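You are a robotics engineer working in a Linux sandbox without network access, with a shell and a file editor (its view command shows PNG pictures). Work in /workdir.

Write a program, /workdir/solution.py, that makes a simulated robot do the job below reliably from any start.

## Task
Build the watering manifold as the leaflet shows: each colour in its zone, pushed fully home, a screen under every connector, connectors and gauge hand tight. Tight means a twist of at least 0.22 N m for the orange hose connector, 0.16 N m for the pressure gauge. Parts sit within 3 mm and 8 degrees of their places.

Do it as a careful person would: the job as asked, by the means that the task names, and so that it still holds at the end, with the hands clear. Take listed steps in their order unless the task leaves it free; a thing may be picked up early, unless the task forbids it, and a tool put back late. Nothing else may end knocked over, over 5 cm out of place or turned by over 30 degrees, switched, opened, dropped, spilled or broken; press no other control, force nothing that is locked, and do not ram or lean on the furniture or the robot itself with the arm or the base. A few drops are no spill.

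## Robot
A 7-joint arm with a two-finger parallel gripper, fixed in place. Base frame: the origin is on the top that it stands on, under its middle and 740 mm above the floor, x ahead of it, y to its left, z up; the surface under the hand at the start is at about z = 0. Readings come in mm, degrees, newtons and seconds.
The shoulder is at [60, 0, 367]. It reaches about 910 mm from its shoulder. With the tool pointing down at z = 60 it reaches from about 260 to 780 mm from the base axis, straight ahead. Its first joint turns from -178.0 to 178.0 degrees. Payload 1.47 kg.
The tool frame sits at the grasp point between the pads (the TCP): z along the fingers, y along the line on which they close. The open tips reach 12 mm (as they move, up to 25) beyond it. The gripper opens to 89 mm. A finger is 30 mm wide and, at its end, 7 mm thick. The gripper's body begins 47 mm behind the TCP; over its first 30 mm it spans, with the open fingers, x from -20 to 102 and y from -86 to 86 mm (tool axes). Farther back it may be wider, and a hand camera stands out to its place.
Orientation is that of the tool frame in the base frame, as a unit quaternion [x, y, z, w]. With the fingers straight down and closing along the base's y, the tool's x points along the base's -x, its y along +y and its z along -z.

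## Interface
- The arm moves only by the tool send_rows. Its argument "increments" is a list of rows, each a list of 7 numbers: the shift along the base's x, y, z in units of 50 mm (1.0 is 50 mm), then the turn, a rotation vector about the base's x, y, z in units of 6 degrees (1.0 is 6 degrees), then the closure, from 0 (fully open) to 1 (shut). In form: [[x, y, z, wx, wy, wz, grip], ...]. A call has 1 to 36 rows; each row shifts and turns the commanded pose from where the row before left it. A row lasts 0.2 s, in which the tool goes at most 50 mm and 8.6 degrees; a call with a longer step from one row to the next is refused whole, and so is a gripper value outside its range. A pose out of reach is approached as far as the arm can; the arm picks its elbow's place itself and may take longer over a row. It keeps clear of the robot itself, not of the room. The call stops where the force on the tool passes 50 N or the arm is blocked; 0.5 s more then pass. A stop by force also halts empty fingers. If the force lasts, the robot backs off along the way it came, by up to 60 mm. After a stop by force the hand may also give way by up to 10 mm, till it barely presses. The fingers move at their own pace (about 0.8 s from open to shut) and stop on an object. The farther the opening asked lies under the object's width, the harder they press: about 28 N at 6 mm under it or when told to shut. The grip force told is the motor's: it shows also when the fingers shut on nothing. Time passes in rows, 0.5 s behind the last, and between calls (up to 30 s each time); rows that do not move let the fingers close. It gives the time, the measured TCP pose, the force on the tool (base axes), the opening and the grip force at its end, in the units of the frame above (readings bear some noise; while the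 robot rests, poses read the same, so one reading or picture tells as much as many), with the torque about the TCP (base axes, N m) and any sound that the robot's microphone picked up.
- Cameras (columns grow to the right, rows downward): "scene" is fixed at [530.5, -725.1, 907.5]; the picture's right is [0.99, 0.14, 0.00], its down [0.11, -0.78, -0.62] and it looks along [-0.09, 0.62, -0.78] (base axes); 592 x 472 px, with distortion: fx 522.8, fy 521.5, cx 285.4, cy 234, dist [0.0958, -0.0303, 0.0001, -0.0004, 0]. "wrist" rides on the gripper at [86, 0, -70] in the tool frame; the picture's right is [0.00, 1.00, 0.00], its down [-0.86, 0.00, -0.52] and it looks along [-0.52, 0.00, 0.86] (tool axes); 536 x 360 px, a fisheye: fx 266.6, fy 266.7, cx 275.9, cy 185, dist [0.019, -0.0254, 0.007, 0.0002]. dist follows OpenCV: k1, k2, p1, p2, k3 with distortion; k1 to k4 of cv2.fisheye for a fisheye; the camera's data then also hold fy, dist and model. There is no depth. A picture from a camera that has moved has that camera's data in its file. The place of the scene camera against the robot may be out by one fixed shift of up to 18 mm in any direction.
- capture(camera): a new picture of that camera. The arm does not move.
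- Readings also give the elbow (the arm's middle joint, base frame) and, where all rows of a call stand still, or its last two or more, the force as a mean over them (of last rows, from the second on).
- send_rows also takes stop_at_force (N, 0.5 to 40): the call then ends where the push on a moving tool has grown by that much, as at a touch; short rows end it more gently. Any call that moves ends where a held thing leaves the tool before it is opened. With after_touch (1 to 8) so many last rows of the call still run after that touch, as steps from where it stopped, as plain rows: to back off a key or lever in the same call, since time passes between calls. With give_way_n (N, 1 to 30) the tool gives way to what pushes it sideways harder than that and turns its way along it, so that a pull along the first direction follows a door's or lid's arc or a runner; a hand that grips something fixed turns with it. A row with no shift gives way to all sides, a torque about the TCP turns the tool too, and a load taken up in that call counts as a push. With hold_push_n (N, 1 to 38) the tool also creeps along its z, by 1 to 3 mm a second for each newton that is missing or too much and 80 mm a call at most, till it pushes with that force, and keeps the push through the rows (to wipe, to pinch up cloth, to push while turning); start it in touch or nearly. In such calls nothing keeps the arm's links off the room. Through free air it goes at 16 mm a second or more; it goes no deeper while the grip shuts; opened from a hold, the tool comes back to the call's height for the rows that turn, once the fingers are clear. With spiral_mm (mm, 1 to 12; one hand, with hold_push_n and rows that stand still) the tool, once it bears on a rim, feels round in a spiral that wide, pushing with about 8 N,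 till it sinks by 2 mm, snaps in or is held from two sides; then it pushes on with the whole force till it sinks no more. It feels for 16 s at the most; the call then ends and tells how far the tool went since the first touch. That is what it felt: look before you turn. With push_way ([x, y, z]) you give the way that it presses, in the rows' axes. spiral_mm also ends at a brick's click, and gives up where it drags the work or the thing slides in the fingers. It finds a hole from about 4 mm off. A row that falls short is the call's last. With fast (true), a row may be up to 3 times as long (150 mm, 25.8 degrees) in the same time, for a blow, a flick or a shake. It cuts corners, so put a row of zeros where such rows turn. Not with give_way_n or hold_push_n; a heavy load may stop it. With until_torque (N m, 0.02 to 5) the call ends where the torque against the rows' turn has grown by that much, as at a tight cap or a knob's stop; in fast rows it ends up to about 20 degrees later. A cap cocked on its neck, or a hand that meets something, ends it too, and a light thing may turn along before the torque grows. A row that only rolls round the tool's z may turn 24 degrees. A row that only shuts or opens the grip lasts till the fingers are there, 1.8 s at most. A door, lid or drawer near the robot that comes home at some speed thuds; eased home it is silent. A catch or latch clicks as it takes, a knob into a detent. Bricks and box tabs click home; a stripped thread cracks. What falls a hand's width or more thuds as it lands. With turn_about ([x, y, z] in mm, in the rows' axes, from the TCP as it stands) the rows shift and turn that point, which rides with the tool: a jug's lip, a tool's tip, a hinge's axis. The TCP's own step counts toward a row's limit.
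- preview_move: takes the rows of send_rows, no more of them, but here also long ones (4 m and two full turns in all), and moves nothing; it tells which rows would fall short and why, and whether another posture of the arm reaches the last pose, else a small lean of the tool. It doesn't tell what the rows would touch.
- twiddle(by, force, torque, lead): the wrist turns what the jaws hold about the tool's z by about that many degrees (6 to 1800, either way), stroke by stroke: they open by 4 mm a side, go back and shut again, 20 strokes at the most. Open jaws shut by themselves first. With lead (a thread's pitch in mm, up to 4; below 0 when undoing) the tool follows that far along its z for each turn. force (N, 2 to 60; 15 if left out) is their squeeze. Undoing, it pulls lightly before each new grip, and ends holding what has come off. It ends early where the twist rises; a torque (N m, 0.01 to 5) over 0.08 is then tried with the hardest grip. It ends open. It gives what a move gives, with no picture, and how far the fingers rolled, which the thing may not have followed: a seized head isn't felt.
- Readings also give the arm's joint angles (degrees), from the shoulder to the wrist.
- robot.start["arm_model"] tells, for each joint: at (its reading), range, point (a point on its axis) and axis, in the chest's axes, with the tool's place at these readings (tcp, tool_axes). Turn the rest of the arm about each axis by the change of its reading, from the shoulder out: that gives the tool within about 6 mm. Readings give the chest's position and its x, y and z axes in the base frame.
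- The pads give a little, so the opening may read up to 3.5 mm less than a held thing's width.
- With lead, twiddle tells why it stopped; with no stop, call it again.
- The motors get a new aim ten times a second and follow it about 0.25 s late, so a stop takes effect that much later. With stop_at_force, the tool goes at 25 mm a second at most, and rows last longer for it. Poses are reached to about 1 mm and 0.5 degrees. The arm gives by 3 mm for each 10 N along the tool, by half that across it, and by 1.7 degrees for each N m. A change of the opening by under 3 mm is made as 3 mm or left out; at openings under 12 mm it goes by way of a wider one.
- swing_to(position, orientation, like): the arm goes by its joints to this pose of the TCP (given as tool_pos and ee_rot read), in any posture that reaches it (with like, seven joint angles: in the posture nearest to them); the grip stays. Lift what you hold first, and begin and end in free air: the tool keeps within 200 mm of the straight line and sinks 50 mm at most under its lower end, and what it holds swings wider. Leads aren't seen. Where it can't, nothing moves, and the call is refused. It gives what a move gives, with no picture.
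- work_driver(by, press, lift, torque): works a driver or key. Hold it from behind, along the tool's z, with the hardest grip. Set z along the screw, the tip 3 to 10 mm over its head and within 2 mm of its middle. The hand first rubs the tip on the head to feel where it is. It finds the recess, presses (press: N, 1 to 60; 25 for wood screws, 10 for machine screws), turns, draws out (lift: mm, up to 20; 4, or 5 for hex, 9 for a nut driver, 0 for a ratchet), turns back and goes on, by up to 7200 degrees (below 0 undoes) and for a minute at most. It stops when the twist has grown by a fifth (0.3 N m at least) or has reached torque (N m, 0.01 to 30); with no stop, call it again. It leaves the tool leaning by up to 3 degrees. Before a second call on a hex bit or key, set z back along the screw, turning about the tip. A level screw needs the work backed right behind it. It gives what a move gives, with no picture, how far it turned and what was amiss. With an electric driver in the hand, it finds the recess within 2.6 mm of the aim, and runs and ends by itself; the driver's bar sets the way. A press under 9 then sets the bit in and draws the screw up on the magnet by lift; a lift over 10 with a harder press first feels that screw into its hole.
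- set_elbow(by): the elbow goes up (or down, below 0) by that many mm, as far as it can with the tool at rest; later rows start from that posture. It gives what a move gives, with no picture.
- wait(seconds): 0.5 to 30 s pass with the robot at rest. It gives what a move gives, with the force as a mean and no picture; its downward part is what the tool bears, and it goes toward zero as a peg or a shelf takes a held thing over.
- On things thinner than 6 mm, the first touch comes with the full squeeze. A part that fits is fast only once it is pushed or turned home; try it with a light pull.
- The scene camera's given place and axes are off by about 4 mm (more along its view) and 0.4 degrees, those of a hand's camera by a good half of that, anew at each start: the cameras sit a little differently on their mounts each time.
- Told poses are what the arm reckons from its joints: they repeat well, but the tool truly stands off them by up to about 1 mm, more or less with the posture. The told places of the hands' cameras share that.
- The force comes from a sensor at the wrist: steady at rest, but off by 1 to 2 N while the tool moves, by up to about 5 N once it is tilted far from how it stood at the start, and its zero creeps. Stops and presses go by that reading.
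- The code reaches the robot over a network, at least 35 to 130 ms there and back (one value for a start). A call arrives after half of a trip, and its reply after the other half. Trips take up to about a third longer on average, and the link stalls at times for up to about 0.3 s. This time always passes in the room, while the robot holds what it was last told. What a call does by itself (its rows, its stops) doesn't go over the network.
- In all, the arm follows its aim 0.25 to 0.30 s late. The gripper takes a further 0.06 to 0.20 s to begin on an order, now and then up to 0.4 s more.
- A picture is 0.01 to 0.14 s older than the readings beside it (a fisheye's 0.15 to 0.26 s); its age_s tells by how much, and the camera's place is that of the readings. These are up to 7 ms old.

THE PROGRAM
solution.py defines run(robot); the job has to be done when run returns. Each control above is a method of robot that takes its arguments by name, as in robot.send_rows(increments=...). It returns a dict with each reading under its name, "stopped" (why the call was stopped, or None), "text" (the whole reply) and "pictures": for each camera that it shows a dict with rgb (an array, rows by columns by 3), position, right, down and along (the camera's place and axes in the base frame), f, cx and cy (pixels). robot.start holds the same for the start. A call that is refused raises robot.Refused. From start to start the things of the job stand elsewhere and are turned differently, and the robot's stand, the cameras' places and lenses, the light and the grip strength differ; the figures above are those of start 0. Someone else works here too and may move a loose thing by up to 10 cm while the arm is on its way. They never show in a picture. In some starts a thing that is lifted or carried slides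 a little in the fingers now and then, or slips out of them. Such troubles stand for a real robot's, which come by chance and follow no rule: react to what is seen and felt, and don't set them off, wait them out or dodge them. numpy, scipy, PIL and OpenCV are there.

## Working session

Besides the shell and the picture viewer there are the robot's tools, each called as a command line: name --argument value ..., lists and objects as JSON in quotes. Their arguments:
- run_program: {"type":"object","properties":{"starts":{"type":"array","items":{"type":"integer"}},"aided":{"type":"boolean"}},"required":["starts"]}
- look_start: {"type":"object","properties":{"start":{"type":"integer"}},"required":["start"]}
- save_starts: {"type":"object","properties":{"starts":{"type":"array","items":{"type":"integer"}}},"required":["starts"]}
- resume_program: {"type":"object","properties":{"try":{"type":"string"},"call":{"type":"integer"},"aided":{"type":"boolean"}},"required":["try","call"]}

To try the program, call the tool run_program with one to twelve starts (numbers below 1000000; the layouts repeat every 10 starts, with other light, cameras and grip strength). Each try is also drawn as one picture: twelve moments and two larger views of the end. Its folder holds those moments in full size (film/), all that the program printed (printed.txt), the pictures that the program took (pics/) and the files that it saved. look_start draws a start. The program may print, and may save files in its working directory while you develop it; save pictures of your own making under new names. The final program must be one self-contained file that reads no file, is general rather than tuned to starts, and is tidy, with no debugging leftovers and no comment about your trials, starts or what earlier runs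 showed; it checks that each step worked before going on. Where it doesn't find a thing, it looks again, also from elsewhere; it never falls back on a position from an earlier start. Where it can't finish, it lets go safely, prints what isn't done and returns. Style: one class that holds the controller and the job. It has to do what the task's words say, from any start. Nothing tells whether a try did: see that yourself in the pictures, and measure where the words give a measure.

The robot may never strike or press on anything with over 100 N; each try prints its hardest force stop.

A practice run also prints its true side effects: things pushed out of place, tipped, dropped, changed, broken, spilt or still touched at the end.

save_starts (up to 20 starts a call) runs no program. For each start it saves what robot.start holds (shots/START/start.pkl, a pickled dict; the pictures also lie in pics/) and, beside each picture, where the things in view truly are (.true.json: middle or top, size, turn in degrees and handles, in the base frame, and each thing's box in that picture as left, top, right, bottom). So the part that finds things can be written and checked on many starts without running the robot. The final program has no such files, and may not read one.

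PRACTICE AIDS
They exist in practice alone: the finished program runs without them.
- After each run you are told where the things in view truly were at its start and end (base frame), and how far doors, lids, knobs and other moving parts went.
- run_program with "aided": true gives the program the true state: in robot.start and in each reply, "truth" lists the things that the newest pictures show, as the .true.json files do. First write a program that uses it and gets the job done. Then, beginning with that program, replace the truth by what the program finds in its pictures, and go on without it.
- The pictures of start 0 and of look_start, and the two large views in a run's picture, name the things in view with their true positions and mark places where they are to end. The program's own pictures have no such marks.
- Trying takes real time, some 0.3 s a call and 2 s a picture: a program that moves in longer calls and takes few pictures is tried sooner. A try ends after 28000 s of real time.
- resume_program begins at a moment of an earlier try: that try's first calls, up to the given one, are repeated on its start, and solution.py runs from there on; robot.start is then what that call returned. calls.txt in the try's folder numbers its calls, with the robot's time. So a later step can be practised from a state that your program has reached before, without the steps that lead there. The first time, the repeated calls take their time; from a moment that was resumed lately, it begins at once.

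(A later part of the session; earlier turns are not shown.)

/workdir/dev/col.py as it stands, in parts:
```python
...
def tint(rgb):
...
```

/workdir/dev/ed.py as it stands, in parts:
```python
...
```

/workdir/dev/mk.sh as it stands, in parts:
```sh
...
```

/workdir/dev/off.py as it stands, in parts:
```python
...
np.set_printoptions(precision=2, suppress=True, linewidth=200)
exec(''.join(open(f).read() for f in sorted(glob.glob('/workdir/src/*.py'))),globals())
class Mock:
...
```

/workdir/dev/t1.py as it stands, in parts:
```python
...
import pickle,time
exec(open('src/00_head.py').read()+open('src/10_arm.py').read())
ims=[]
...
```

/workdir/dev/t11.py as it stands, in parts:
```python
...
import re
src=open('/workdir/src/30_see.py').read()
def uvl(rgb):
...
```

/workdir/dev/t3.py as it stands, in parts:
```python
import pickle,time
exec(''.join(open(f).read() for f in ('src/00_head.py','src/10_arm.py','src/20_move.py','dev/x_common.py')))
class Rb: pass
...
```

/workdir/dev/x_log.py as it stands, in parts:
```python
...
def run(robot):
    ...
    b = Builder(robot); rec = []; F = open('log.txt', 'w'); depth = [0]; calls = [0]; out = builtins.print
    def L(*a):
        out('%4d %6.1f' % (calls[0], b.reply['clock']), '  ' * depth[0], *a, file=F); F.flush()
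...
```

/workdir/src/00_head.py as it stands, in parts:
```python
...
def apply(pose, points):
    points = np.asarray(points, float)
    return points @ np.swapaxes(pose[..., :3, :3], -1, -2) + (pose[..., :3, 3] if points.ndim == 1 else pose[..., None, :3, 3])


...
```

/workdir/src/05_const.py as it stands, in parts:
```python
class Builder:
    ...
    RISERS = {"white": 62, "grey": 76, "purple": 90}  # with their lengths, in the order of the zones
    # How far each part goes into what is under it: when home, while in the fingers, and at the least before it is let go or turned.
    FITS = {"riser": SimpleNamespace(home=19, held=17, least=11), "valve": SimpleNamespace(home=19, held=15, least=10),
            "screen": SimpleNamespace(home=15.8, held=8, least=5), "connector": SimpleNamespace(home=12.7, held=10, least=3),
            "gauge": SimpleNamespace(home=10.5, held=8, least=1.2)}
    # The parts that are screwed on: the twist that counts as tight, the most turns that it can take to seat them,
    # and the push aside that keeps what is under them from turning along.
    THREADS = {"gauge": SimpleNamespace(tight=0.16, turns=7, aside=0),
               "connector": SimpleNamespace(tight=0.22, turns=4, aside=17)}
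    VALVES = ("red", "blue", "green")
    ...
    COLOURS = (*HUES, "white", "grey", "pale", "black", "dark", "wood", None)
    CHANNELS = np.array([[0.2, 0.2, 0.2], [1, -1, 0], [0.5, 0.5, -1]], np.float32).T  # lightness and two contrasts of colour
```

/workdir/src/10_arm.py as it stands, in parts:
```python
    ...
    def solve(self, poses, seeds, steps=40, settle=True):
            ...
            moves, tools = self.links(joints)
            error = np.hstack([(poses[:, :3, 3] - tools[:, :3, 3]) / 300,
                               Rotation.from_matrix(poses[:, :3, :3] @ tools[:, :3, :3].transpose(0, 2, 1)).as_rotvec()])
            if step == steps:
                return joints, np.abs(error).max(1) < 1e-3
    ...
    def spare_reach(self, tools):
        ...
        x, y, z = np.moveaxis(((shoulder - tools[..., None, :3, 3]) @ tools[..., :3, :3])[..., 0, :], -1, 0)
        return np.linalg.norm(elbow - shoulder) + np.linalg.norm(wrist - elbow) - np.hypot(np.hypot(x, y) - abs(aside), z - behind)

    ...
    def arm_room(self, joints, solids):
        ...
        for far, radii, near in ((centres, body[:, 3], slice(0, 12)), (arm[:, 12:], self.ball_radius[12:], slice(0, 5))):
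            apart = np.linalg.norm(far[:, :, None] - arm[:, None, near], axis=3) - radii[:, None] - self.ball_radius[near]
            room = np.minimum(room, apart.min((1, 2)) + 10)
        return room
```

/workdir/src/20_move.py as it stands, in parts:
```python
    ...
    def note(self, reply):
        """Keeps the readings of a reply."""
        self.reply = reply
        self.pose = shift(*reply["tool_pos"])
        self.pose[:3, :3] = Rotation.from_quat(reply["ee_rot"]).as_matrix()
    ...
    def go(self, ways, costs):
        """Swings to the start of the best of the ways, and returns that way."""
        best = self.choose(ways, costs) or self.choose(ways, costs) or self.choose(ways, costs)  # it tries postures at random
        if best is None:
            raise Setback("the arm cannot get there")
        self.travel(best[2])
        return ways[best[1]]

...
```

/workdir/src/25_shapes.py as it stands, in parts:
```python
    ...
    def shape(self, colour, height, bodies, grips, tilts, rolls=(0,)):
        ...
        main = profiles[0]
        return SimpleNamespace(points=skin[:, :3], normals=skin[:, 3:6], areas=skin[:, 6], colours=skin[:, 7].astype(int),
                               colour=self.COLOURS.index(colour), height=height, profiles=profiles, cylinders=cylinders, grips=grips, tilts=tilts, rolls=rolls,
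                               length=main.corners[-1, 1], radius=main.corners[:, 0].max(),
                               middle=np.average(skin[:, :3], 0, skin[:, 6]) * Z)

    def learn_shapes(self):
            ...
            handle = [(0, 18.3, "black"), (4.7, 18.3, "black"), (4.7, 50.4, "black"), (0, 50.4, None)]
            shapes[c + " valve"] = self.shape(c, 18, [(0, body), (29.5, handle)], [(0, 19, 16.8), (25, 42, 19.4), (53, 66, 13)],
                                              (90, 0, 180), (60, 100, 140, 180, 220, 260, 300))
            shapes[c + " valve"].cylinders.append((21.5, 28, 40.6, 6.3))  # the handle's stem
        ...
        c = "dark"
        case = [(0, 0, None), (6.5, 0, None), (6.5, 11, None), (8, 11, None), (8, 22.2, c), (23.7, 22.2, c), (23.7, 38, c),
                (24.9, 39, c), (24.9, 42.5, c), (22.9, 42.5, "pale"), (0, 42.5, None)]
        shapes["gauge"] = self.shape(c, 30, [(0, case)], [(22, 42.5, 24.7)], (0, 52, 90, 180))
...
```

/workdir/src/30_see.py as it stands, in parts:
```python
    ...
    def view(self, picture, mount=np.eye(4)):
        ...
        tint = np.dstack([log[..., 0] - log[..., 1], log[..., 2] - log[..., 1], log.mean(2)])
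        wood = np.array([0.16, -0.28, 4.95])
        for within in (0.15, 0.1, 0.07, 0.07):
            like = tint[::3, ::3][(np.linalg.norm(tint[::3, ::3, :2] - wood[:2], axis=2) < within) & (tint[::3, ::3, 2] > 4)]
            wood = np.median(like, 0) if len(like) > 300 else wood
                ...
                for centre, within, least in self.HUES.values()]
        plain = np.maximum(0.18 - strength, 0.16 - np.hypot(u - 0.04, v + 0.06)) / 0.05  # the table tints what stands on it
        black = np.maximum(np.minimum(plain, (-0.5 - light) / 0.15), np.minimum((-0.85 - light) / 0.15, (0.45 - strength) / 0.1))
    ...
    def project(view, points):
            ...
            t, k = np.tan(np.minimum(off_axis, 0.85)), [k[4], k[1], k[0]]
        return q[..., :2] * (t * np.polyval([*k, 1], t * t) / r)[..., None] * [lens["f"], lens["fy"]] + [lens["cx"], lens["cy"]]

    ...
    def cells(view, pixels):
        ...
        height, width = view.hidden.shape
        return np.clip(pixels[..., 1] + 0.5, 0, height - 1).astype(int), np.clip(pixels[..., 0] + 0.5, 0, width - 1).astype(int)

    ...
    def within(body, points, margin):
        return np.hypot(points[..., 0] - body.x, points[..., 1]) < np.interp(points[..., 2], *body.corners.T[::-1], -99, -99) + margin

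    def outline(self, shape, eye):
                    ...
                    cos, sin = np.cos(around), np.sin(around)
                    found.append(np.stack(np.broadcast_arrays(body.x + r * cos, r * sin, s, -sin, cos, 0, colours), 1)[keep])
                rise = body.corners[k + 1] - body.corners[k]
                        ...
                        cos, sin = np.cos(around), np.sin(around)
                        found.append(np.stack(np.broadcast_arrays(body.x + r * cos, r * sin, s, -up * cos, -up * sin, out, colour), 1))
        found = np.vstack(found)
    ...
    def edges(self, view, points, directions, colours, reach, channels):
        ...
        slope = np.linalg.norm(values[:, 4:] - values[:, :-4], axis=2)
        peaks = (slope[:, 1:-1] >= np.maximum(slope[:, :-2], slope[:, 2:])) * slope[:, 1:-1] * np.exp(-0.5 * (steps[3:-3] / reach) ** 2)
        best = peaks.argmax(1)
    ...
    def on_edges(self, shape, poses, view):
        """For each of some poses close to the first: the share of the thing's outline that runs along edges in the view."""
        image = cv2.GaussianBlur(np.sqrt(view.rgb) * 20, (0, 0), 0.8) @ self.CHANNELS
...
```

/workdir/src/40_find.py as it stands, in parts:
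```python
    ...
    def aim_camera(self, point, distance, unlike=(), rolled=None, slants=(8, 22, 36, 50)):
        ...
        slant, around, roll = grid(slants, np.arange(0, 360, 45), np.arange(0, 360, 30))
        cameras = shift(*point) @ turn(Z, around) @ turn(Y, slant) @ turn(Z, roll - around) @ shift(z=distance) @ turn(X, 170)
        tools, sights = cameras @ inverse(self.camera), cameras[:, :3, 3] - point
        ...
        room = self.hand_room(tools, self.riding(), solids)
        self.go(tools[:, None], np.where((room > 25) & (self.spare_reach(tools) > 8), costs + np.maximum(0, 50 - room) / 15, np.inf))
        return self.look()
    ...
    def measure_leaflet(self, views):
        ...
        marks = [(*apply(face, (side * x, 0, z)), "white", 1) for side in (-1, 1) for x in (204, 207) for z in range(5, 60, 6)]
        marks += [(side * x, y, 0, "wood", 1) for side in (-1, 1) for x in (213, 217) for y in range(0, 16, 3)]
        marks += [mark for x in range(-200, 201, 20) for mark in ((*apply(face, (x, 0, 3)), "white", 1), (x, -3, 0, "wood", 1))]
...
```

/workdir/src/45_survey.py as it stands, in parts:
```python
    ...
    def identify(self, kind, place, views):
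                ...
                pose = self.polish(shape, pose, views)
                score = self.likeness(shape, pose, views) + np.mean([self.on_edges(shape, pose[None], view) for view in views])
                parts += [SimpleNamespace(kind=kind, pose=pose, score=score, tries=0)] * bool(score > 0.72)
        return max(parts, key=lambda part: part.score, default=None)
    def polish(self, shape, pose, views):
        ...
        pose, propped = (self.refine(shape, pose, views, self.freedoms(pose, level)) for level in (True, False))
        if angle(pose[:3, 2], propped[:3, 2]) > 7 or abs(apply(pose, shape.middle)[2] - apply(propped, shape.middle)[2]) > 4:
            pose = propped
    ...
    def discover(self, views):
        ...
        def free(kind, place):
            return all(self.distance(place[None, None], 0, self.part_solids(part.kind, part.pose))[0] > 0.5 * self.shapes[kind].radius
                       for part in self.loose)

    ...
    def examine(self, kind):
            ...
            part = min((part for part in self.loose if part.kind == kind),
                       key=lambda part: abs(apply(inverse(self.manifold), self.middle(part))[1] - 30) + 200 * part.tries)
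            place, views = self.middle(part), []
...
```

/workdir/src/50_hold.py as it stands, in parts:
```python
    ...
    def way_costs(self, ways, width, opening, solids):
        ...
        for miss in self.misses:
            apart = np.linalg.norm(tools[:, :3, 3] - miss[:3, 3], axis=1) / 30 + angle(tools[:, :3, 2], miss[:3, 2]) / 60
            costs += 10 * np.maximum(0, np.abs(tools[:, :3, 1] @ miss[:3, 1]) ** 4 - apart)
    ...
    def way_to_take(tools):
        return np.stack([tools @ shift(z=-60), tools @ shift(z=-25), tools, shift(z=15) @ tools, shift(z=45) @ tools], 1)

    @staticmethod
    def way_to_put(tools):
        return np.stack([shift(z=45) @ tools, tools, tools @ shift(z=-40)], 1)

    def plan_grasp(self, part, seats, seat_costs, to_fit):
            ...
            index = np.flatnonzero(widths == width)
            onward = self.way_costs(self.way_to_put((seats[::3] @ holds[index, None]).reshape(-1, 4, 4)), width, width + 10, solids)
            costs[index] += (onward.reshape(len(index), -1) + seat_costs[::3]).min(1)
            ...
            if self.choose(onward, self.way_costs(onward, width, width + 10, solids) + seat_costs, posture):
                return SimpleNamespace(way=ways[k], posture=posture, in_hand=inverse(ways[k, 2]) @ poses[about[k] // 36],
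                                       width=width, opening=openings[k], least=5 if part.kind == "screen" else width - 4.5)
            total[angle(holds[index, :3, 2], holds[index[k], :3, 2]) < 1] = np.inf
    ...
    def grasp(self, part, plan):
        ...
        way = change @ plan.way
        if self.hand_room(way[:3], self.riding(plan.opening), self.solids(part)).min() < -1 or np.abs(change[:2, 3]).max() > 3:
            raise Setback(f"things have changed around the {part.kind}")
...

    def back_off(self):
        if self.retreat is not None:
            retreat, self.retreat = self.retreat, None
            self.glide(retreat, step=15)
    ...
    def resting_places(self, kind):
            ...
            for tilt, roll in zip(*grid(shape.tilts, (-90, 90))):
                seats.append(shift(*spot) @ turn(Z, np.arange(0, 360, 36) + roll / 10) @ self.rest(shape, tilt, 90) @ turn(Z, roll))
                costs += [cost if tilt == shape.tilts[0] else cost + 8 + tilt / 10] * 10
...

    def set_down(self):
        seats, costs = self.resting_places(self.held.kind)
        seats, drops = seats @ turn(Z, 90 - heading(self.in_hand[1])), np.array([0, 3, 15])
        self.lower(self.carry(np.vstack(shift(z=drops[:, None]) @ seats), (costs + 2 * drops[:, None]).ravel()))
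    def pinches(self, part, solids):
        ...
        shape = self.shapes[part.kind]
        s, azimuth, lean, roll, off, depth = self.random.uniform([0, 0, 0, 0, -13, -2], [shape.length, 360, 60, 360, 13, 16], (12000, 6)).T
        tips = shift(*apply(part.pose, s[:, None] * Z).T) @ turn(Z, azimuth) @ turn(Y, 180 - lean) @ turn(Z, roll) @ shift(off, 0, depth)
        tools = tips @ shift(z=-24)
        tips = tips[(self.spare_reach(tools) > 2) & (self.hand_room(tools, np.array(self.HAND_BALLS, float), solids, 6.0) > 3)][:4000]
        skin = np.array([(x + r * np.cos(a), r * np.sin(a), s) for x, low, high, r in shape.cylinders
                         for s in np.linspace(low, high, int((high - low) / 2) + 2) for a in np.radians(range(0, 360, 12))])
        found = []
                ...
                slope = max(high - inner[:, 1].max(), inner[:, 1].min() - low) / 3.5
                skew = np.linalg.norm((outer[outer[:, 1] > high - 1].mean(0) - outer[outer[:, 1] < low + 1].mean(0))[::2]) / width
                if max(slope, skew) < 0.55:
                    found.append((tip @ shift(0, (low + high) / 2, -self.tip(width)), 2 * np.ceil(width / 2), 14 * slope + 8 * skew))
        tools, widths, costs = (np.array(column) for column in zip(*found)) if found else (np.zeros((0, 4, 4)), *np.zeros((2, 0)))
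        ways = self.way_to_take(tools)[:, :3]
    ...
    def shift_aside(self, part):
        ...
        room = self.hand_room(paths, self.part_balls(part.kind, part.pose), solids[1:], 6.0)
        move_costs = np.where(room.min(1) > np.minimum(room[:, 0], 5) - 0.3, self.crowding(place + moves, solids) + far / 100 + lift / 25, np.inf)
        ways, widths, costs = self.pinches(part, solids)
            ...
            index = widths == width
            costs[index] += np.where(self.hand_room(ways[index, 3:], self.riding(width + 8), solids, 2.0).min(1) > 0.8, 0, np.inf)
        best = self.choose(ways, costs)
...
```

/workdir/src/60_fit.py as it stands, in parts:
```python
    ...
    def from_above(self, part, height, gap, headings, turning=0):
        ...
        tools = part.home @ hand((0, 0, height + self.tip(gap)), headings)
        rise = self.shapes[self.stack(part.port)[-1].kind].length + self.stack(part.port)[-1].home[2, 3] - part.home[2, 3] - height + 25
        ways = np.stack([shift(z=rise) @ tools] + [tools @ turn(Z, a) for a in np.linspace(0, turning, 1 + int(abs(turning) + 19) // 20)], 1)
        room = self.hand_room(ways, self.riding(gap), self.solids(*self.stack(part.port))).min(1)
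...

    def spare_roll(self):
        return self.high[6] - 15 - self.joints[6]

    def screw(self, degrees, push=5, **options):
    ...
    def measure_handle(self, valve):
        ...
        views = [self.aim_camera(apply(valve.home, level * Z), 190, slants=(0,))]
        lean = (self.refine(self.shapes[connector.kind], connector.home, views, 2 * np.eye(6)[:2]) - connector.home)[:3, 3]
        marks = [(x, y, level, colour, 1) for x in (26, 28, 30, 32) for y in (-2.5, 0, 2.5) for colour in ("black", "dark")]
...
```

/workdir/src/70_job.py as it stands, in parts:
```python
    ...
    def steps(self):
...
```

```bash
cd /workdir/dev; cp -r ../src /tmp/src_before; cat > wrap.py <<'EOF'
import glob,re,ast
def best(line, stack0):
    stack=list(stack0); cands=[]; q=None
    for i,ch in enumerate(line):
        if q:
            if ch==q: q=None
            continue
        if ch in '"\'': q=ch; continue
        if ch=='#': break
        if ch in '([{': stack.append(i+1)
        elif ch in ')]}': stack.pop()
        elif ch==' ' and stack and i<=120 and line[:i].strip():
            rest=line[i+1:]
            kind=0 if re.match(r'(for|if) ',rest) else 1 if line[i-1]==',' else 2 if re.match(r'(&|\||and|or) ',rest) else 3 if re.match(r'[-+] ',rest) else 4 if re.match(r'[*/@] ',rest) else None
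            if kind is not None and stack[-1]+len(rest)<=120: cands.append((len(stack)*10+kind*2+(stack[-1]>70)*8-i/200,i,stack[-1]))
    return min(cands) if cands else None
for f in sorted(glob.glob('/workdir/src/*.py')):
    out=[]; stack=[]
    for line in open(f).read().split('\n'):
        parts=[line]
        if len(line)>120:
            c=None if line.strip()[0]=='#' or '"""' in line or '  # ' in line else best(line,stack)
            if c: parts=[line[:c[1]],' '*c[2]+line[c[1]+1:]]
            else: print(f.split('/')[-1],line)
        for p in parts:
            out.append(p); code=re.sub(r'"[^"]*"',lambda m:'_'*len(m[0]),p).split('#')[0]
            for i,ch in enumerate(code):
                if ch in '([{': stack.append(i+1)
                elif ch in ')]}' and stack: stack.pop()
    open(f,'w').write('\n'.join(out))
EOF
python3 - <<'EOF'
from ed import *
sub('00_head.py','''    return points @ np.swapaxes(pose[..., :3, :3], -1, -2) + (pose[..., :3, 3] if points.ndim == 1 else pose[..., None, :3, 3])''','''    origin = pose[..., :3, 3] if points.ndim == 1 else pose[..., None, :3, 3]
    return points @ np.swapaxes(pose[..., :3, :3], -1, -2) + origin''')
swap('05_const.py','    # How far each part goes','    # The parts that are screwed','''    # How far each part goes into what is under it: when home, while in the fingers, and at the least
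    # before it is let go or turned.
    FITS = {"riser": SimpleNamespace(home=19, held=17, least=11),
            "valve": SimpleNamespace(home=19, held=15, least=10),
            "screen": SimpleNamespace(home=15.8, held=8, least=5),
            "connector": SimpleNamespace(home=12.7, held=10, least=3),
            "gauge": SimpleNamespace(home=10.5, held=8, least=1.2)}
''')
sub('05_const.py','''    CHANNELS = np.array([[0.2, 0.2, 0.2], [1, -1, 0], [0.5, 0.5, -1]], np.float32).T  # lightness and two contrasts of colour''','''    # Lightness and two contrasts of colour, from R, G and B.
    CHANNELS = np.array([[0.2, 0.2, 0.2], [1, -1, 0], [0.5, 0.5, -1]], np.float32).T''')
sub('10_arm.py','''        return np.linalg.norm(elbow - shoulder) + np.linalg.norm(wrist - elbow) - np.hypot(np.hypot(x, y) - abs(aside), z - behind)''','''        length = np.linalg.norm(elbow - shoulder) + np.linalg.norm(wrist - elbow)
        return length - np.hypot(np.hypot(x, y) - abs(aside), z - behind)''')
sub('10_arm.py','''            apart = np.linalg.norm(far[:, :, None] - arm[:, None, near], axis=3) - radii[:, None] - self.ball_radius[near]
            room = np.minimum(room, apart.min((1, 2)) + 10)''','''            apart = np.linalg.norm(far[:, :, None] - arm[:, None, near], axis=3)
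            room = np.minimum(room, (apart - radii[:, None] - self.ball_radius[near]).min((1, 2)) + 10)''')
sub('20_move.py','''        best = self.choose(ways, costs) or self.choose(ways, costs) or self.choose(ways, costs)  # it tries postures at random
        if best is None:
            raise Setback("the arm cannot get there")
        self.travel(best[2])
        return ways[best[1]]''','''        for _ in range(3):  # the postures are tried at random
            best = self.choose(ways, costs)
            if best is not None:
                self.travel(best[2])
                return ways[best[1]]
        raise Setback("the arm cannot get there")''')
sub('20_move.py','''        self.reply = reply
''','')
sub('25_shapes.py','''        return SimpleNamespace(points=skin[:, :3], normals=skin[:, 3:6], areas=skin[:, 6], colours=skin[:, 7].astype(int),
                               colour=self.COLOURS.index(colour), height=height, profiles=profiles, cylinders=cylinders, grips=grips, tilts=tilts, rolls=rolls,
''','''        return SimpleNamespace(points=skin[:, :3], normals=skin[:, 3:6], areas=skin[:, 6],
                               colours=skin[:, 7].astype(int), colour=self.COLOURS.index(colour), height=height,
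                               profiles=profiles, cylinders=cylinders, grips=grips, tilts=tilts, rolls=rolls,
''')
sub('25_shapes.py','''            shapes[c + " valve"] = self.shape(c, 18, [(0, body), (29.5, handle)], [(0, 19, 16.8), (25, 42, 19.4), (53, 66, 13)],
                                              (90, 0, 180), (60, 100, 140, 180, 220, 260, 300))''','''            grips = [(0, 19, 16.8), (25, 42, 19.4), (53, 66, 13)]
            shapes[c + " valve"] = self.shape(c, 18, [(0, body), (29.5, handle)], grips, (90, 0, 180),
                                              (60, 100, 140, 180, 220, 260, 300))''')
sub('25_shapes.py','''        case = [(0, 0, None), (6.5, 0, None), (6.5, 11, None), (8, 11, None), (8, 22.2, c), (23.7, 22.2, c), (23.7, 38, c),
                (24.9''','''        case = [(0, 0, None), (6.5, 0, None), (6.5, 11, None), (8, 11, None), (8, 22.2, c), (23.7, 22.2, c),
                (23.7, 38, c), (24.9''')
sub('30_see.py','''            like = tint[::3, ::3][(np.linalg.norm(tint[::3, ::3, :2] - wood[:2], axis=2) < within) & (tint[::3, ::3, 2] > 4)]''','''            like = samples[(np.linalg.norm(samples[..., :2] - wood[:2], axis=2) < within) & (samples[..., 2] > 4)]''')
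sub('30_see.py','''        wood = np.array([0.16, -0.28, 4.95])''','''        wood, samples = np.array([0.16, -0.28, 4.95]), tint[::3, ::3]  # the table's wood sets the white balance''')
sub('30_see.py','''        plain = np.maximum(0.18 - strength, 0.16 - np.hypot(u - 0.04, v + 0.06)) / 0.05  # the table tints what stands on it''','''        plain = np.maximum(0.18 - strength, 0.16 - np.hypot(u - 0.04, v + 0.06)) / 0.05  # or tinted by the table''')
sub('30_see.py','''        return q[..., :2] * (t * np.polyval([*k, 1], t * t) / r)[..., None] * [lens["f"], lens["fy"]] + [lens["cx"], lens["cy"]]''','''        scale = t * np.polyval([*k, 1], t * t) / r
        return q[..., :2] * scale[..., None] * [lens["f"], lens["fy"]] + [lens["cx"], lens["cy"]]''')
sub('30_see.py','''        return np.clip(pixels[..., 1] + 0.5, 0, height - 1).astype(int), np.clip(pixels[..., 0] + 0.5, 0, width - 1).astype(int)''','''        return (np.clip(pixels[..., 1] + 0.5, 0, height - 1).astype(int),
                np.clip(pixels[..., 0] + 0.5, 0, width - 1).astype(int))''')
sub('30_see.py','''        return np.hypot(points[..., 0] - body.x, points[..., 1]) < np.interp(points[..., 2], *body.corners.T[::-1], -99, -99) + margin''','''        """Which points lie inside a round body that is widened by a margin."""
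        radii = np.interp(points[..., 2], *body.corners.T[::-1], -99, -99)
        return np.hypot(points[..., 0] - body.x, points[..., 1]) < radii + margin''')
sub('30_see.py','''                    found.append(np.stack(np.broadcast_arrays(body.x + r * cos, r * sin, s, -sin, cos, 0, colours), 1)[keep])''','''                    ring = np.broadcast_arrays(body.x + r * cos, r * sin, s, -sin, cos, 0, colours)
                    found.append(np.stack(ring, 1)[keep])''')
sub('30_see.py','''                        found.append(np.stack(np.broadcast_arrays(body.x + r * cos, r * sin, s, -up * cos, -up * sin, out, colour), 1))''','''                        line = np.broadcast_arrays(body.x + r * cos, r * sin, s, -up * cos, -up * sin, out, colour)
                        found.append(np.stack(line, 1))''')
sub('30_see.py','''        peaks = (slope[:, 1:-1] >= np.maximum(slope[:, :-2], slope[:, 2:])) * slope[:, 1:-1] * np.exp(-0.5 * (steps[3:-3] / reach) ** 2)''','''        crests = slope[:, 1:-1] >= np.maximum(slope[:, :-2], slope[:, 2:])
        peaks = crests * slope[:, 1:-1] * np.exp(-0.5 * (steps[3:-3] / reach) ** 2)''')
sub('30_see.py','''"""For each of some poses close to the first: the share of the thing's outline that runs along edges in the view."""''','''"""For poses close to the first: the share of the thing's outline that runs along edges in the view."""''')
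sub('40_find.py','''        cameras = shift(*point) @ turn(Z, around) @ turn(Y, slant) @ turn(Z, roll - around) @ shift(z=distance) @ turn(X, 170)''','''        sides = shift(*point) @ turn(Z, around) @ turn(Y, slant)
        cameras = sides @ turn(Z, roll - around) @ shift(z=distance) @ turn(X, 170)''')
sub('40_find.py','''        self.go(tools[:, None], np.where((room > 25) & (self.spare_reach(tools) > 8), costs + np.maximum(0, 50 - room) / 15, np.inf))''','''        costs += np.maximum(0, 50 - room) / 15
        self.go(tools[:, None], np.where((room > 25) & (self.spare_reach(tools) > 8), costs, np.inf))''')
sub('45_survey.py','''                score = self.likeness(shape, pose, views) + np.mean([self.on_edges(shape, pose[None], view) for view in views])
                parts += [SimpleNamespace(kind=kind, pose=pose, score=score, tries=0)] * bool(score > 0.72)''','''                outlined = np.mean([self.on_edges(shape, pose[None], view) for view in views])
                score = self.likeness(shape, pose, views) + outlined
                if score > 0.72:
                    parts.append(SimpleNamespace(kind=kind, pose=pose, score=score, tries=0))''')
sub('45_survey.py','''        if angle(pose[:3, 2], propped[:3, 2]) > 7 or abs(apply(pose, shape.middle)[2] - apply(propped, shape.middle)[2]) > 4:''','''        if angle(pose[:3, 2], propped[:3, 2]) > 7 or abs(apply(propped - pose, shape.middle)[2]) > 4:''')
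sub('45_survey.py','''            return all(self.distance(place[None, None], 0, self.part_solids(part.kind, part.pose))[0] > 0.5 * self.shapes[kind].radius
                       for part in self.loose)''','''            taken = [solid for part in self.loose for solid in self.part_solids(part.kind, part.pose)]
            return self.distance(place[None, None], 0, taken)[0] > 0.5 * self.shapes[kind].radius''')
sub('45_survey.py','''                       key=lambda part: abs(apply(inverse(self.manifold), self.middle(part))[1] - 30) + 200 * part.tries)''','''                       key=lambda part: abs((inverse(self.manifold) @ part.pose)[1, 3] - 30) + 200 * part.tries)''')
sub('50_hold.py','''            apart = np.linalg.norm(tools[:, :3, 3] - miss[:3, 3], axis=1) / 30 + angle(tools[:, :3, 2], miss[:3, 2]) / 60''','''            apart = np.linalg.norm((tools - miss)[:, :3, 3], axis=1) / 30 + angle(tools[:, :3, 2], miss[:3, 2]) / 60''')
sub('50_hold.py','''        return np.stack([tools @ shift(z=-60), tools @ shift(z=-25), tools, shift(z=15) @ tools, shift(z=45) @ tools], 1)''','''        """Along the fingers to each pose of the tool, then straight up."""
        coming = [tools @ shift(z=-60), tools @ shift(z=-25)]
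        return np.stack([*coming, tools, shift(z=15) @ tools, shift(z=45) @ tools], 1)''')
sub('50_hold.py','''    def way_to_put(tools):
''','''    def way_to_put(tools):
        """Straight down to each pose of the tool, then back along the fingers."""
''')
sub('50_hold.py','''            onward = self.way_costs(self.way_to_put((seats[::3] @ holds[index, None]).reshape(-1, 4, 4)), width, width + 10, solids)''','''            seated = (seats[::3] @ holds[index, None]).reshape(-1, 4, 4)
            onward = self.way_costs(self.way_to_put(seated), width, width + 10, solids)''')
sub('50_hold.py','''                return SimpleNamespace(way=ways[k], posture=posture, in_hand=inverse(ways[k, 2]) @ poses[about[k] // 36],
                                       width=width, opening=openings[k], least=5 if part.kind == "screen" else width - 4.5)''','''                return SimpleNamespace(way=ways[k], posture=posture, width=width, opening=openings[k],
                                       in_hand=inverse(ways[k, 2]) @ poses[about[k] // 36],
                                       least=5 if part.kind == "screen" else width - 4.5)''')
sub('50_hold.py','''        if self.hand_room(way[:3], self.riding(plan.opening), self.solids(part)).min() < -1 or np.abs(change[:2, 3]).max() > 3:''','''        room = self.hand_room(way[:3], self.riding(plan.opening), self.solids(part)).min()
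        if room < -1 or np.abs(change[:2, 3]).max() > 3:''')
sub('50_hold.py','''                seats.append(shift(*spot) @ turn(Z, np.arange(0, 360, 36) + roll / 10) @ self.rest(shape, tilt, 90) @ turn(Z, roll))''','''                headings = np.arange(0, 360, 36) + roll / 10
                seats.append(shift(*spot) @ turn(Z, headings) @ self.rest(shape, tilt, 90) @ turn(Z, roll))''')
sub('50_hold.py','''        s, azimuth, lean, roll, off, depth = self.random.uniform([0, 0, 0, 0, -13, -2], [shape.length, 360, 60, 360, 13, 16], (12000, 6)).T
        tips = shift(*apply(part.pose, s[:, None] * Z).T) @ turn(Z, azimuth) @ turn(Y, 180 - lean) @ turn(Z, roll) @ shift(off, 0, depth)
        tools = tips @ shift(z=-24)
        tips = tips[(self.spare_reach(tools) > 2) & (self.hand_room(tools, np.array(self.HAND_BALLS, float), solids, 6.0) > 3)][:4000]
        skin = np.array([(x + r * np.cos(a), r * np.sin(a), s) for x, low, high, r in shape.cylinders
                         for s in np.linspace(low, high, int((high - low) / 2) + 2) for a in np.radians(range(0, 360, 12))])''','''        draws = self.random.uniform([0, 0, 0, 0, -13, -2], [shape.length, 360, 60, 360, 13, 16], (12000, 6))
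        s, azimuth, lean, roll, off, depth = draws.T
        tips = hand(apply(part.pose, s[:, None] * Z).T, azimuth, lean) @ turn(Z, roll) @ shift(off, 0, depth)
        tools = tips @ shift(z=-24)
        room = self.hand_room(tools, np.array(self.HAND_BALLS, float), solids, 6.0)
        tips = tips[(self.spare_reach(tools) > 2) & (room > 3)][:4000]
        skin = np.array([(x + r * np.cos(a), r * np.sin(a), s) for x, low, high, r in shape.cylinders
                         for s in np.linspace(low, high, int((high - low) / 2) + 2)
                         for a in np.radians(range(0, 360, 12))])''')
sub('50_hold.py','''                skew = np.linalg.norm((outer[outer[:, 1] > high - 1].mean(0) - outer[outer[:, 1] < low + 1].mean(0))[::2]) / width
                if max(slope, skew) < 0.55:
                    found.append((tip @ shift(0, (low + high) / 2, -self.tip(width)), 2 * np.ceil(width / 2), 14 * slope + 8 * skew))
        tools, widths, costs = (np.array(column) for column in zip(*found)) if found else (np.zeros((0, 4, 4)), *np.zeros((2, 0)))''','''                across = outer[outer[:, 1] > high - 1].mean(0) - outer[outer[:, 1] < low + 1].mean(0)
                skew = np.linalg.norm(across[::2]) / width
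                if max(slope, skew) < 0.55:
                    tool = tip @ shift(0, (low + high) / 2, -self.tip(width))
                    found.append((tool, 2 * np.ceil(width / 2), 14 * slope + 8 * skew))
        if not found:
            raise Setback(f"there is no way to take the {part.kind}")
        tools, widths, costs = (np.array(column) for column in zip(*found))''')
sub('50_hold.py','''        move_costs = np.where(room.min(1) > np.minimum(room[:, 0], 5) - 0.3, self.crowding(place + moves, solids) + far / 100 + lift / 25, np.inf)''','''        clear = room.min(1) > np.minimum(room[:, 0], 5) - 0.3
        move_costs = np.where(clear, self.crowding(place + moves, solids) + far / 100 + lift / 25, np.inf)''')
sub('50_hold.py','''            costs[index] += np.where(self.hand_room(ways[index, 3:], self.riding(width + 8), solids, 2.0).min(1) > 0.8, 0, np.inf)''','''            room = self.hand_room(ways[index, 3:], self.riding(width + 8), solids, 2.0).min(1)
            costs[index] += np.where(room > 0.8, 0, np.inf)''')
sub('50_hold.py','''    def back_off(self):
''','''    def back_off(self):
        """Draws the hand back from among things, the way that was kept for it."""
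''')
sub('50_hold.py','''    def set_down(self):
''','''    def set_down(self):
        """Leaves the held part on a free spot of the table, if it can as it is best taken up again."""
''')
sub('60_fit.py','''        stack = self.stack(port)
        height = apply(inverse(self.manifold) @ stack[-1].pose, self.shapes[stack[-1].kind].length * Z)[2] if stack else self.RIM
        return self.manifold @ shift(self.PORTS[port], 0, height) @ turn(Z, -90)''','''        tops = [apply(inverse(self.manifold) @ part.pose, self.shapes[part.kind].length * Z)[2]
                for part in self.stack(port)]
        return self.manifold @ shift(self.PORTS[port], 0, max(tops, default=self.RIM)) @ turn(Z, -90)''')
sub('60_fit.py','''        rise = self.shapes[self.stack(part.port)[-1].kind].length + self.stack(part.port)[-1].home[2, 3] - part.home[2, 3] - height + 25
        ways = np.stack([shift(z=rise) @ tools] + [tools @ turn(Z, a) for a in np.linspace(0, turning, 1 + int(abs(turning) + 19) // 20)], 1)''','''        top = self.stack(part.port)[-1]
        rise = self.shapes[top.kind].length + top.home[2, 3] - part.home[2, 3] - height + 25
        turns = np.linspace(0, turning, 1 + int(abs(turning) + 19) // 20)
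        ways = np.stack([shift(z=rise) @ tools] + [tools @ turn(Z, degrees) for degrees in turns], 1)''')
sub('60_fit.py','''        lean = (self.refine(self.shapes[connector.kind], connector.home, views, 2 * np.eye(6)[:2]) - connector.home)[:3, 3]''','''        seen = self.refine(self.shapes[connector.kind], connector.home, views, 2 * np.eye(6)[:2])
        lean = (seen - connector.home)[:3, 3]''')
sub('60_fit.py','''    def spare_roll(self):
''','''    def spare_roll(self):
        """How far the last joint can still turn the tool clockwise."""
''')
sub('70_job.py','''        rounds = [c + " riser" for c in self.RISERS], [c + " valve" for c in self.VALVES], ["screen"] * 3, ["connector"] * 3''','''        risers, valves = [c + " riser" for c in self.RISERS], [c + " valve" for c in self.VALVES]
        rounds = risers, valves, ["screen"] * 3, ["connector"] * 3''')
sub('../dev/x_log.py',"    def L(*a):","""    b.reply = robot.start; note = b.note
    def noted(r): b.reply = r; return note(r)
    b.note = noted
    def L(*a):""")
EOF
cat ../src/*.py > /tmp/a1.py; python3 wrap.py; cat ../src/*.py > /tmp/a2.py; python3 -c "
import ast; print(ast.dump(ast.parse(open('/tmp/a1.py').read()))==ast.dump(ast.parse(open('/tmp/a2.py').read())))"; diff /tmp/a1.py /tmp/a2.py | grep '^>' | cut -c3-
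```

```text
True
                               Rotation.from_matrix(poses[:, :3, :3]
                                                    @ tools[:, :3, :3].transpose(0, 2, 1)).as_rotvec()])
        rooms = [self.distance(apply(poses.reshape(-1, 4, 4), balls[groups == k, :3]), balls[groups == k, 3], solids,
                               most)
        for far, radii, near in ((centres, body[:, 3], slice(0, 12)),
                                 (arm[:, 12:], self.ball_radius[12:], slice(0, 5))):
            close_by = np.clip(ends[picks[0, :20] % 2] + self.random.normal(0, spread / 3, (20, 7)), self.low + 8,
                               self.high - 8)
            tube = [(0, 0, None), (10.7, 0, c), (13.2, 0, c), (13.2, length, c), (10.7, length, None),
                    (0, length, None)]
        black = np.maximum(np.minimum(plain, (-0.5 - light) / 0.15),
                           np.minimum((-0.85 - light) / 0.15, (0.45 - strength) / 0.1))
            poses = [moved(pose, apply(pose, shape.middle),
                           self.random.normal(0, scale, (22, len(freedoms(pose)))) @ freedoms(pose))
                    before, after = (n[0] * (away * np.cos(around - toward) - r) + n[1] * (ez - s) > 0
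                                     for n in body.normals[k - 1:k + 1])
                    colours = np.where(before & after, min(colour, body.colours[k - 1]),
                                       np.where(after, colour, body.colours[k - 1]))
        marks += [(x + dx, self.LABEL_Y + dy, self.LABEL_Z, "wood", 0.5) for x in self.PORTS for dx in (-40, 40)
                  for dy in (-6, 6)]
            edges = [self.edges(view, apply(self.manifold, points), directions @ self.manifold[:3, :3].T, colours,
                                reach, warmth)
        marks = [(*apply(face, (side * x, 0, z)), "white", 1) for side in (-1, 1) for x in (204, 207)
                 for z in range(5, 60, 6)]
        marks += [mark for x in range(-200, 201, 20)
                  for mark in ((*apply(face, (x, 0, 3)), "white", 1), (x, -3, 0, "wood", 1))]
                places = [place for place in self.peaks(views, colours, level, 430, 2 * shape.radius, 15)
                          if free(kind, place)]
                candidates += [self.identify(kind, place, self.best_views(place, views))
                               for place in places[:4 + self.wanted(kind)]]
                options += [(c, k, a, width + spare) for c, k, a in zip(total, index[keep], about[keep])
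                            if np.isfinite(c)]
        low, high = (self.distance(spots[:, None] + height * Z, 0, solids[1:], most)
                     for height, most in ((10, 80), (130, 120)))
        marks = [(x, y, level, colour, 1) for x in (26, 28, 30, 32) for y in (-2.5, 0, 2.5)
                 for colour in ("black", "dark")]
```

```bash
cd /workdir/dev; python3 - <<'EOF'
from ed import *
sub('10_arm.py','''            error = np.hstack([(poses[:, :3, 3] - tools[:, :3, 3]) / 300,
                               Rotation.from_matrix(poses[:, :3, :3]
                                                    @ tools[:, :3, :3].transpose(0, 2, 1)).as_rotvec()])''','''            spin = Rotation.from_matrix(poses[:, :3, :3] @ tools[:, :3, :3].transpose(0, 2, 1)).as_rotvec()
            error = np.hstack([(poses[:, :3, 3] - tools[:, :3, 3]) / 300, spin])''')
sub('10_arm.py','''        rooms = [self.distance(apply(poses.reshape(-1, 4, 4), balls[groups == k, :3]), balls[groups == k, 3], solids,
                               most)
                 for k in np.unique(groups)]''','''        rooms = [self.distance(apply(poses.reshape(-1, 4, 4), group[:, :3]), group[:, 3], solids, most)
                 for group in (balls[groups == k] for k in np.unique(groups))]''')
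sub('20_move.py','''            close_by = np.clip(ends[picks[0, :20] % 2] + self.random.normal(0, spread / 3, (20, 7)), self.low + 8,
                               self.high - 8)''','''            close_by = ends[picks[0, :20] % 2] + self.random.normal(0, spread / 3, (20, 7))
            close_by = np.clip(close_by, self.low + 8, self.high - 8)''')
sub('40_find.py','''        marks += [(x + dx, self.LABEL_Y + dy, self.LABEL_Z, "wood", 0.5) for x in self.PORTS for dx in (-40, 40)
                  for dy in (-6, 6)]''','''        marks += [(x + dx, self.LABEL_Y + dy, self.LABEL_Z, "wood", 0.5)
                  for x in self.PORTS for dx in (-40, 40) for dy in (-6, 6)]''')
sub('40_find.py','''            edges = [self.edges(view, apply(self.manifold, points), directions @ self.manifold[:3, :3].T, colours,
                                reach, warmth)
                     for view in views]''','''            placed = apply(self.manifold, points), directions @ self.manifold[:3, :3].T
            edges = [self.edges(view, *placed, colours, reach, warmth) for view in views]''')
sub('40_find.py','''        marks = [(*apply(face, (side * x, 0, z)), "white", 1) for side in (-1, 1) for x in (204, 207)
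                 for z in range(5, 60, 6)]''','''        marks = [(*apply(face, (x, 0, z)), "white", 1) for x in (-207, -204, 204, 207) for z in range(5, 60, 6)]''')
sub('40_find.py','''(side * x, y, 0, "wood", 1) for side in (-1, 1) for x in (213, 217) for''','''(x, y, 0, "wood", 1) for x in (-217, -213, 213, 217) for''')
sub('10_arm.py','''        return room
''','''        return room''') if open('../src/10_arm.py').read().endswith('return room\n\n') else None
EOF
cd ..; cat src/*.py | grep -n -B2 -A1 "# -----" | head -30; dev/mk.sh dev/x_log.py
```

```text
135-        self.manifold = self.leaflet = None
136-
137:    # ---------------------------------------------------------------- the arm's geometry
138-
--
265-
266-
267:    # ---------------------------------------------------------------- moving
268-
--
474-        return np.abs(self.joints - posture).max() < 20
475-
476:    # ---------------------------------------------------------------- the things
477-
--
584-        return things + self.fixtures()
585-
586:    # ---------------------------------------------------------------- seeing
587-
--
811-        return points[top][np.argsort(-share.ravel()[top])[:count]]
812-
813:    # ---------------------------------------------------------------- finding the manifold
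814-
--
921-        self.discover([self.hide(view) for view in views])
922-
923:    # ---------------------------------------------------------------- finding the parts
924-
--
1708 solution.py
```

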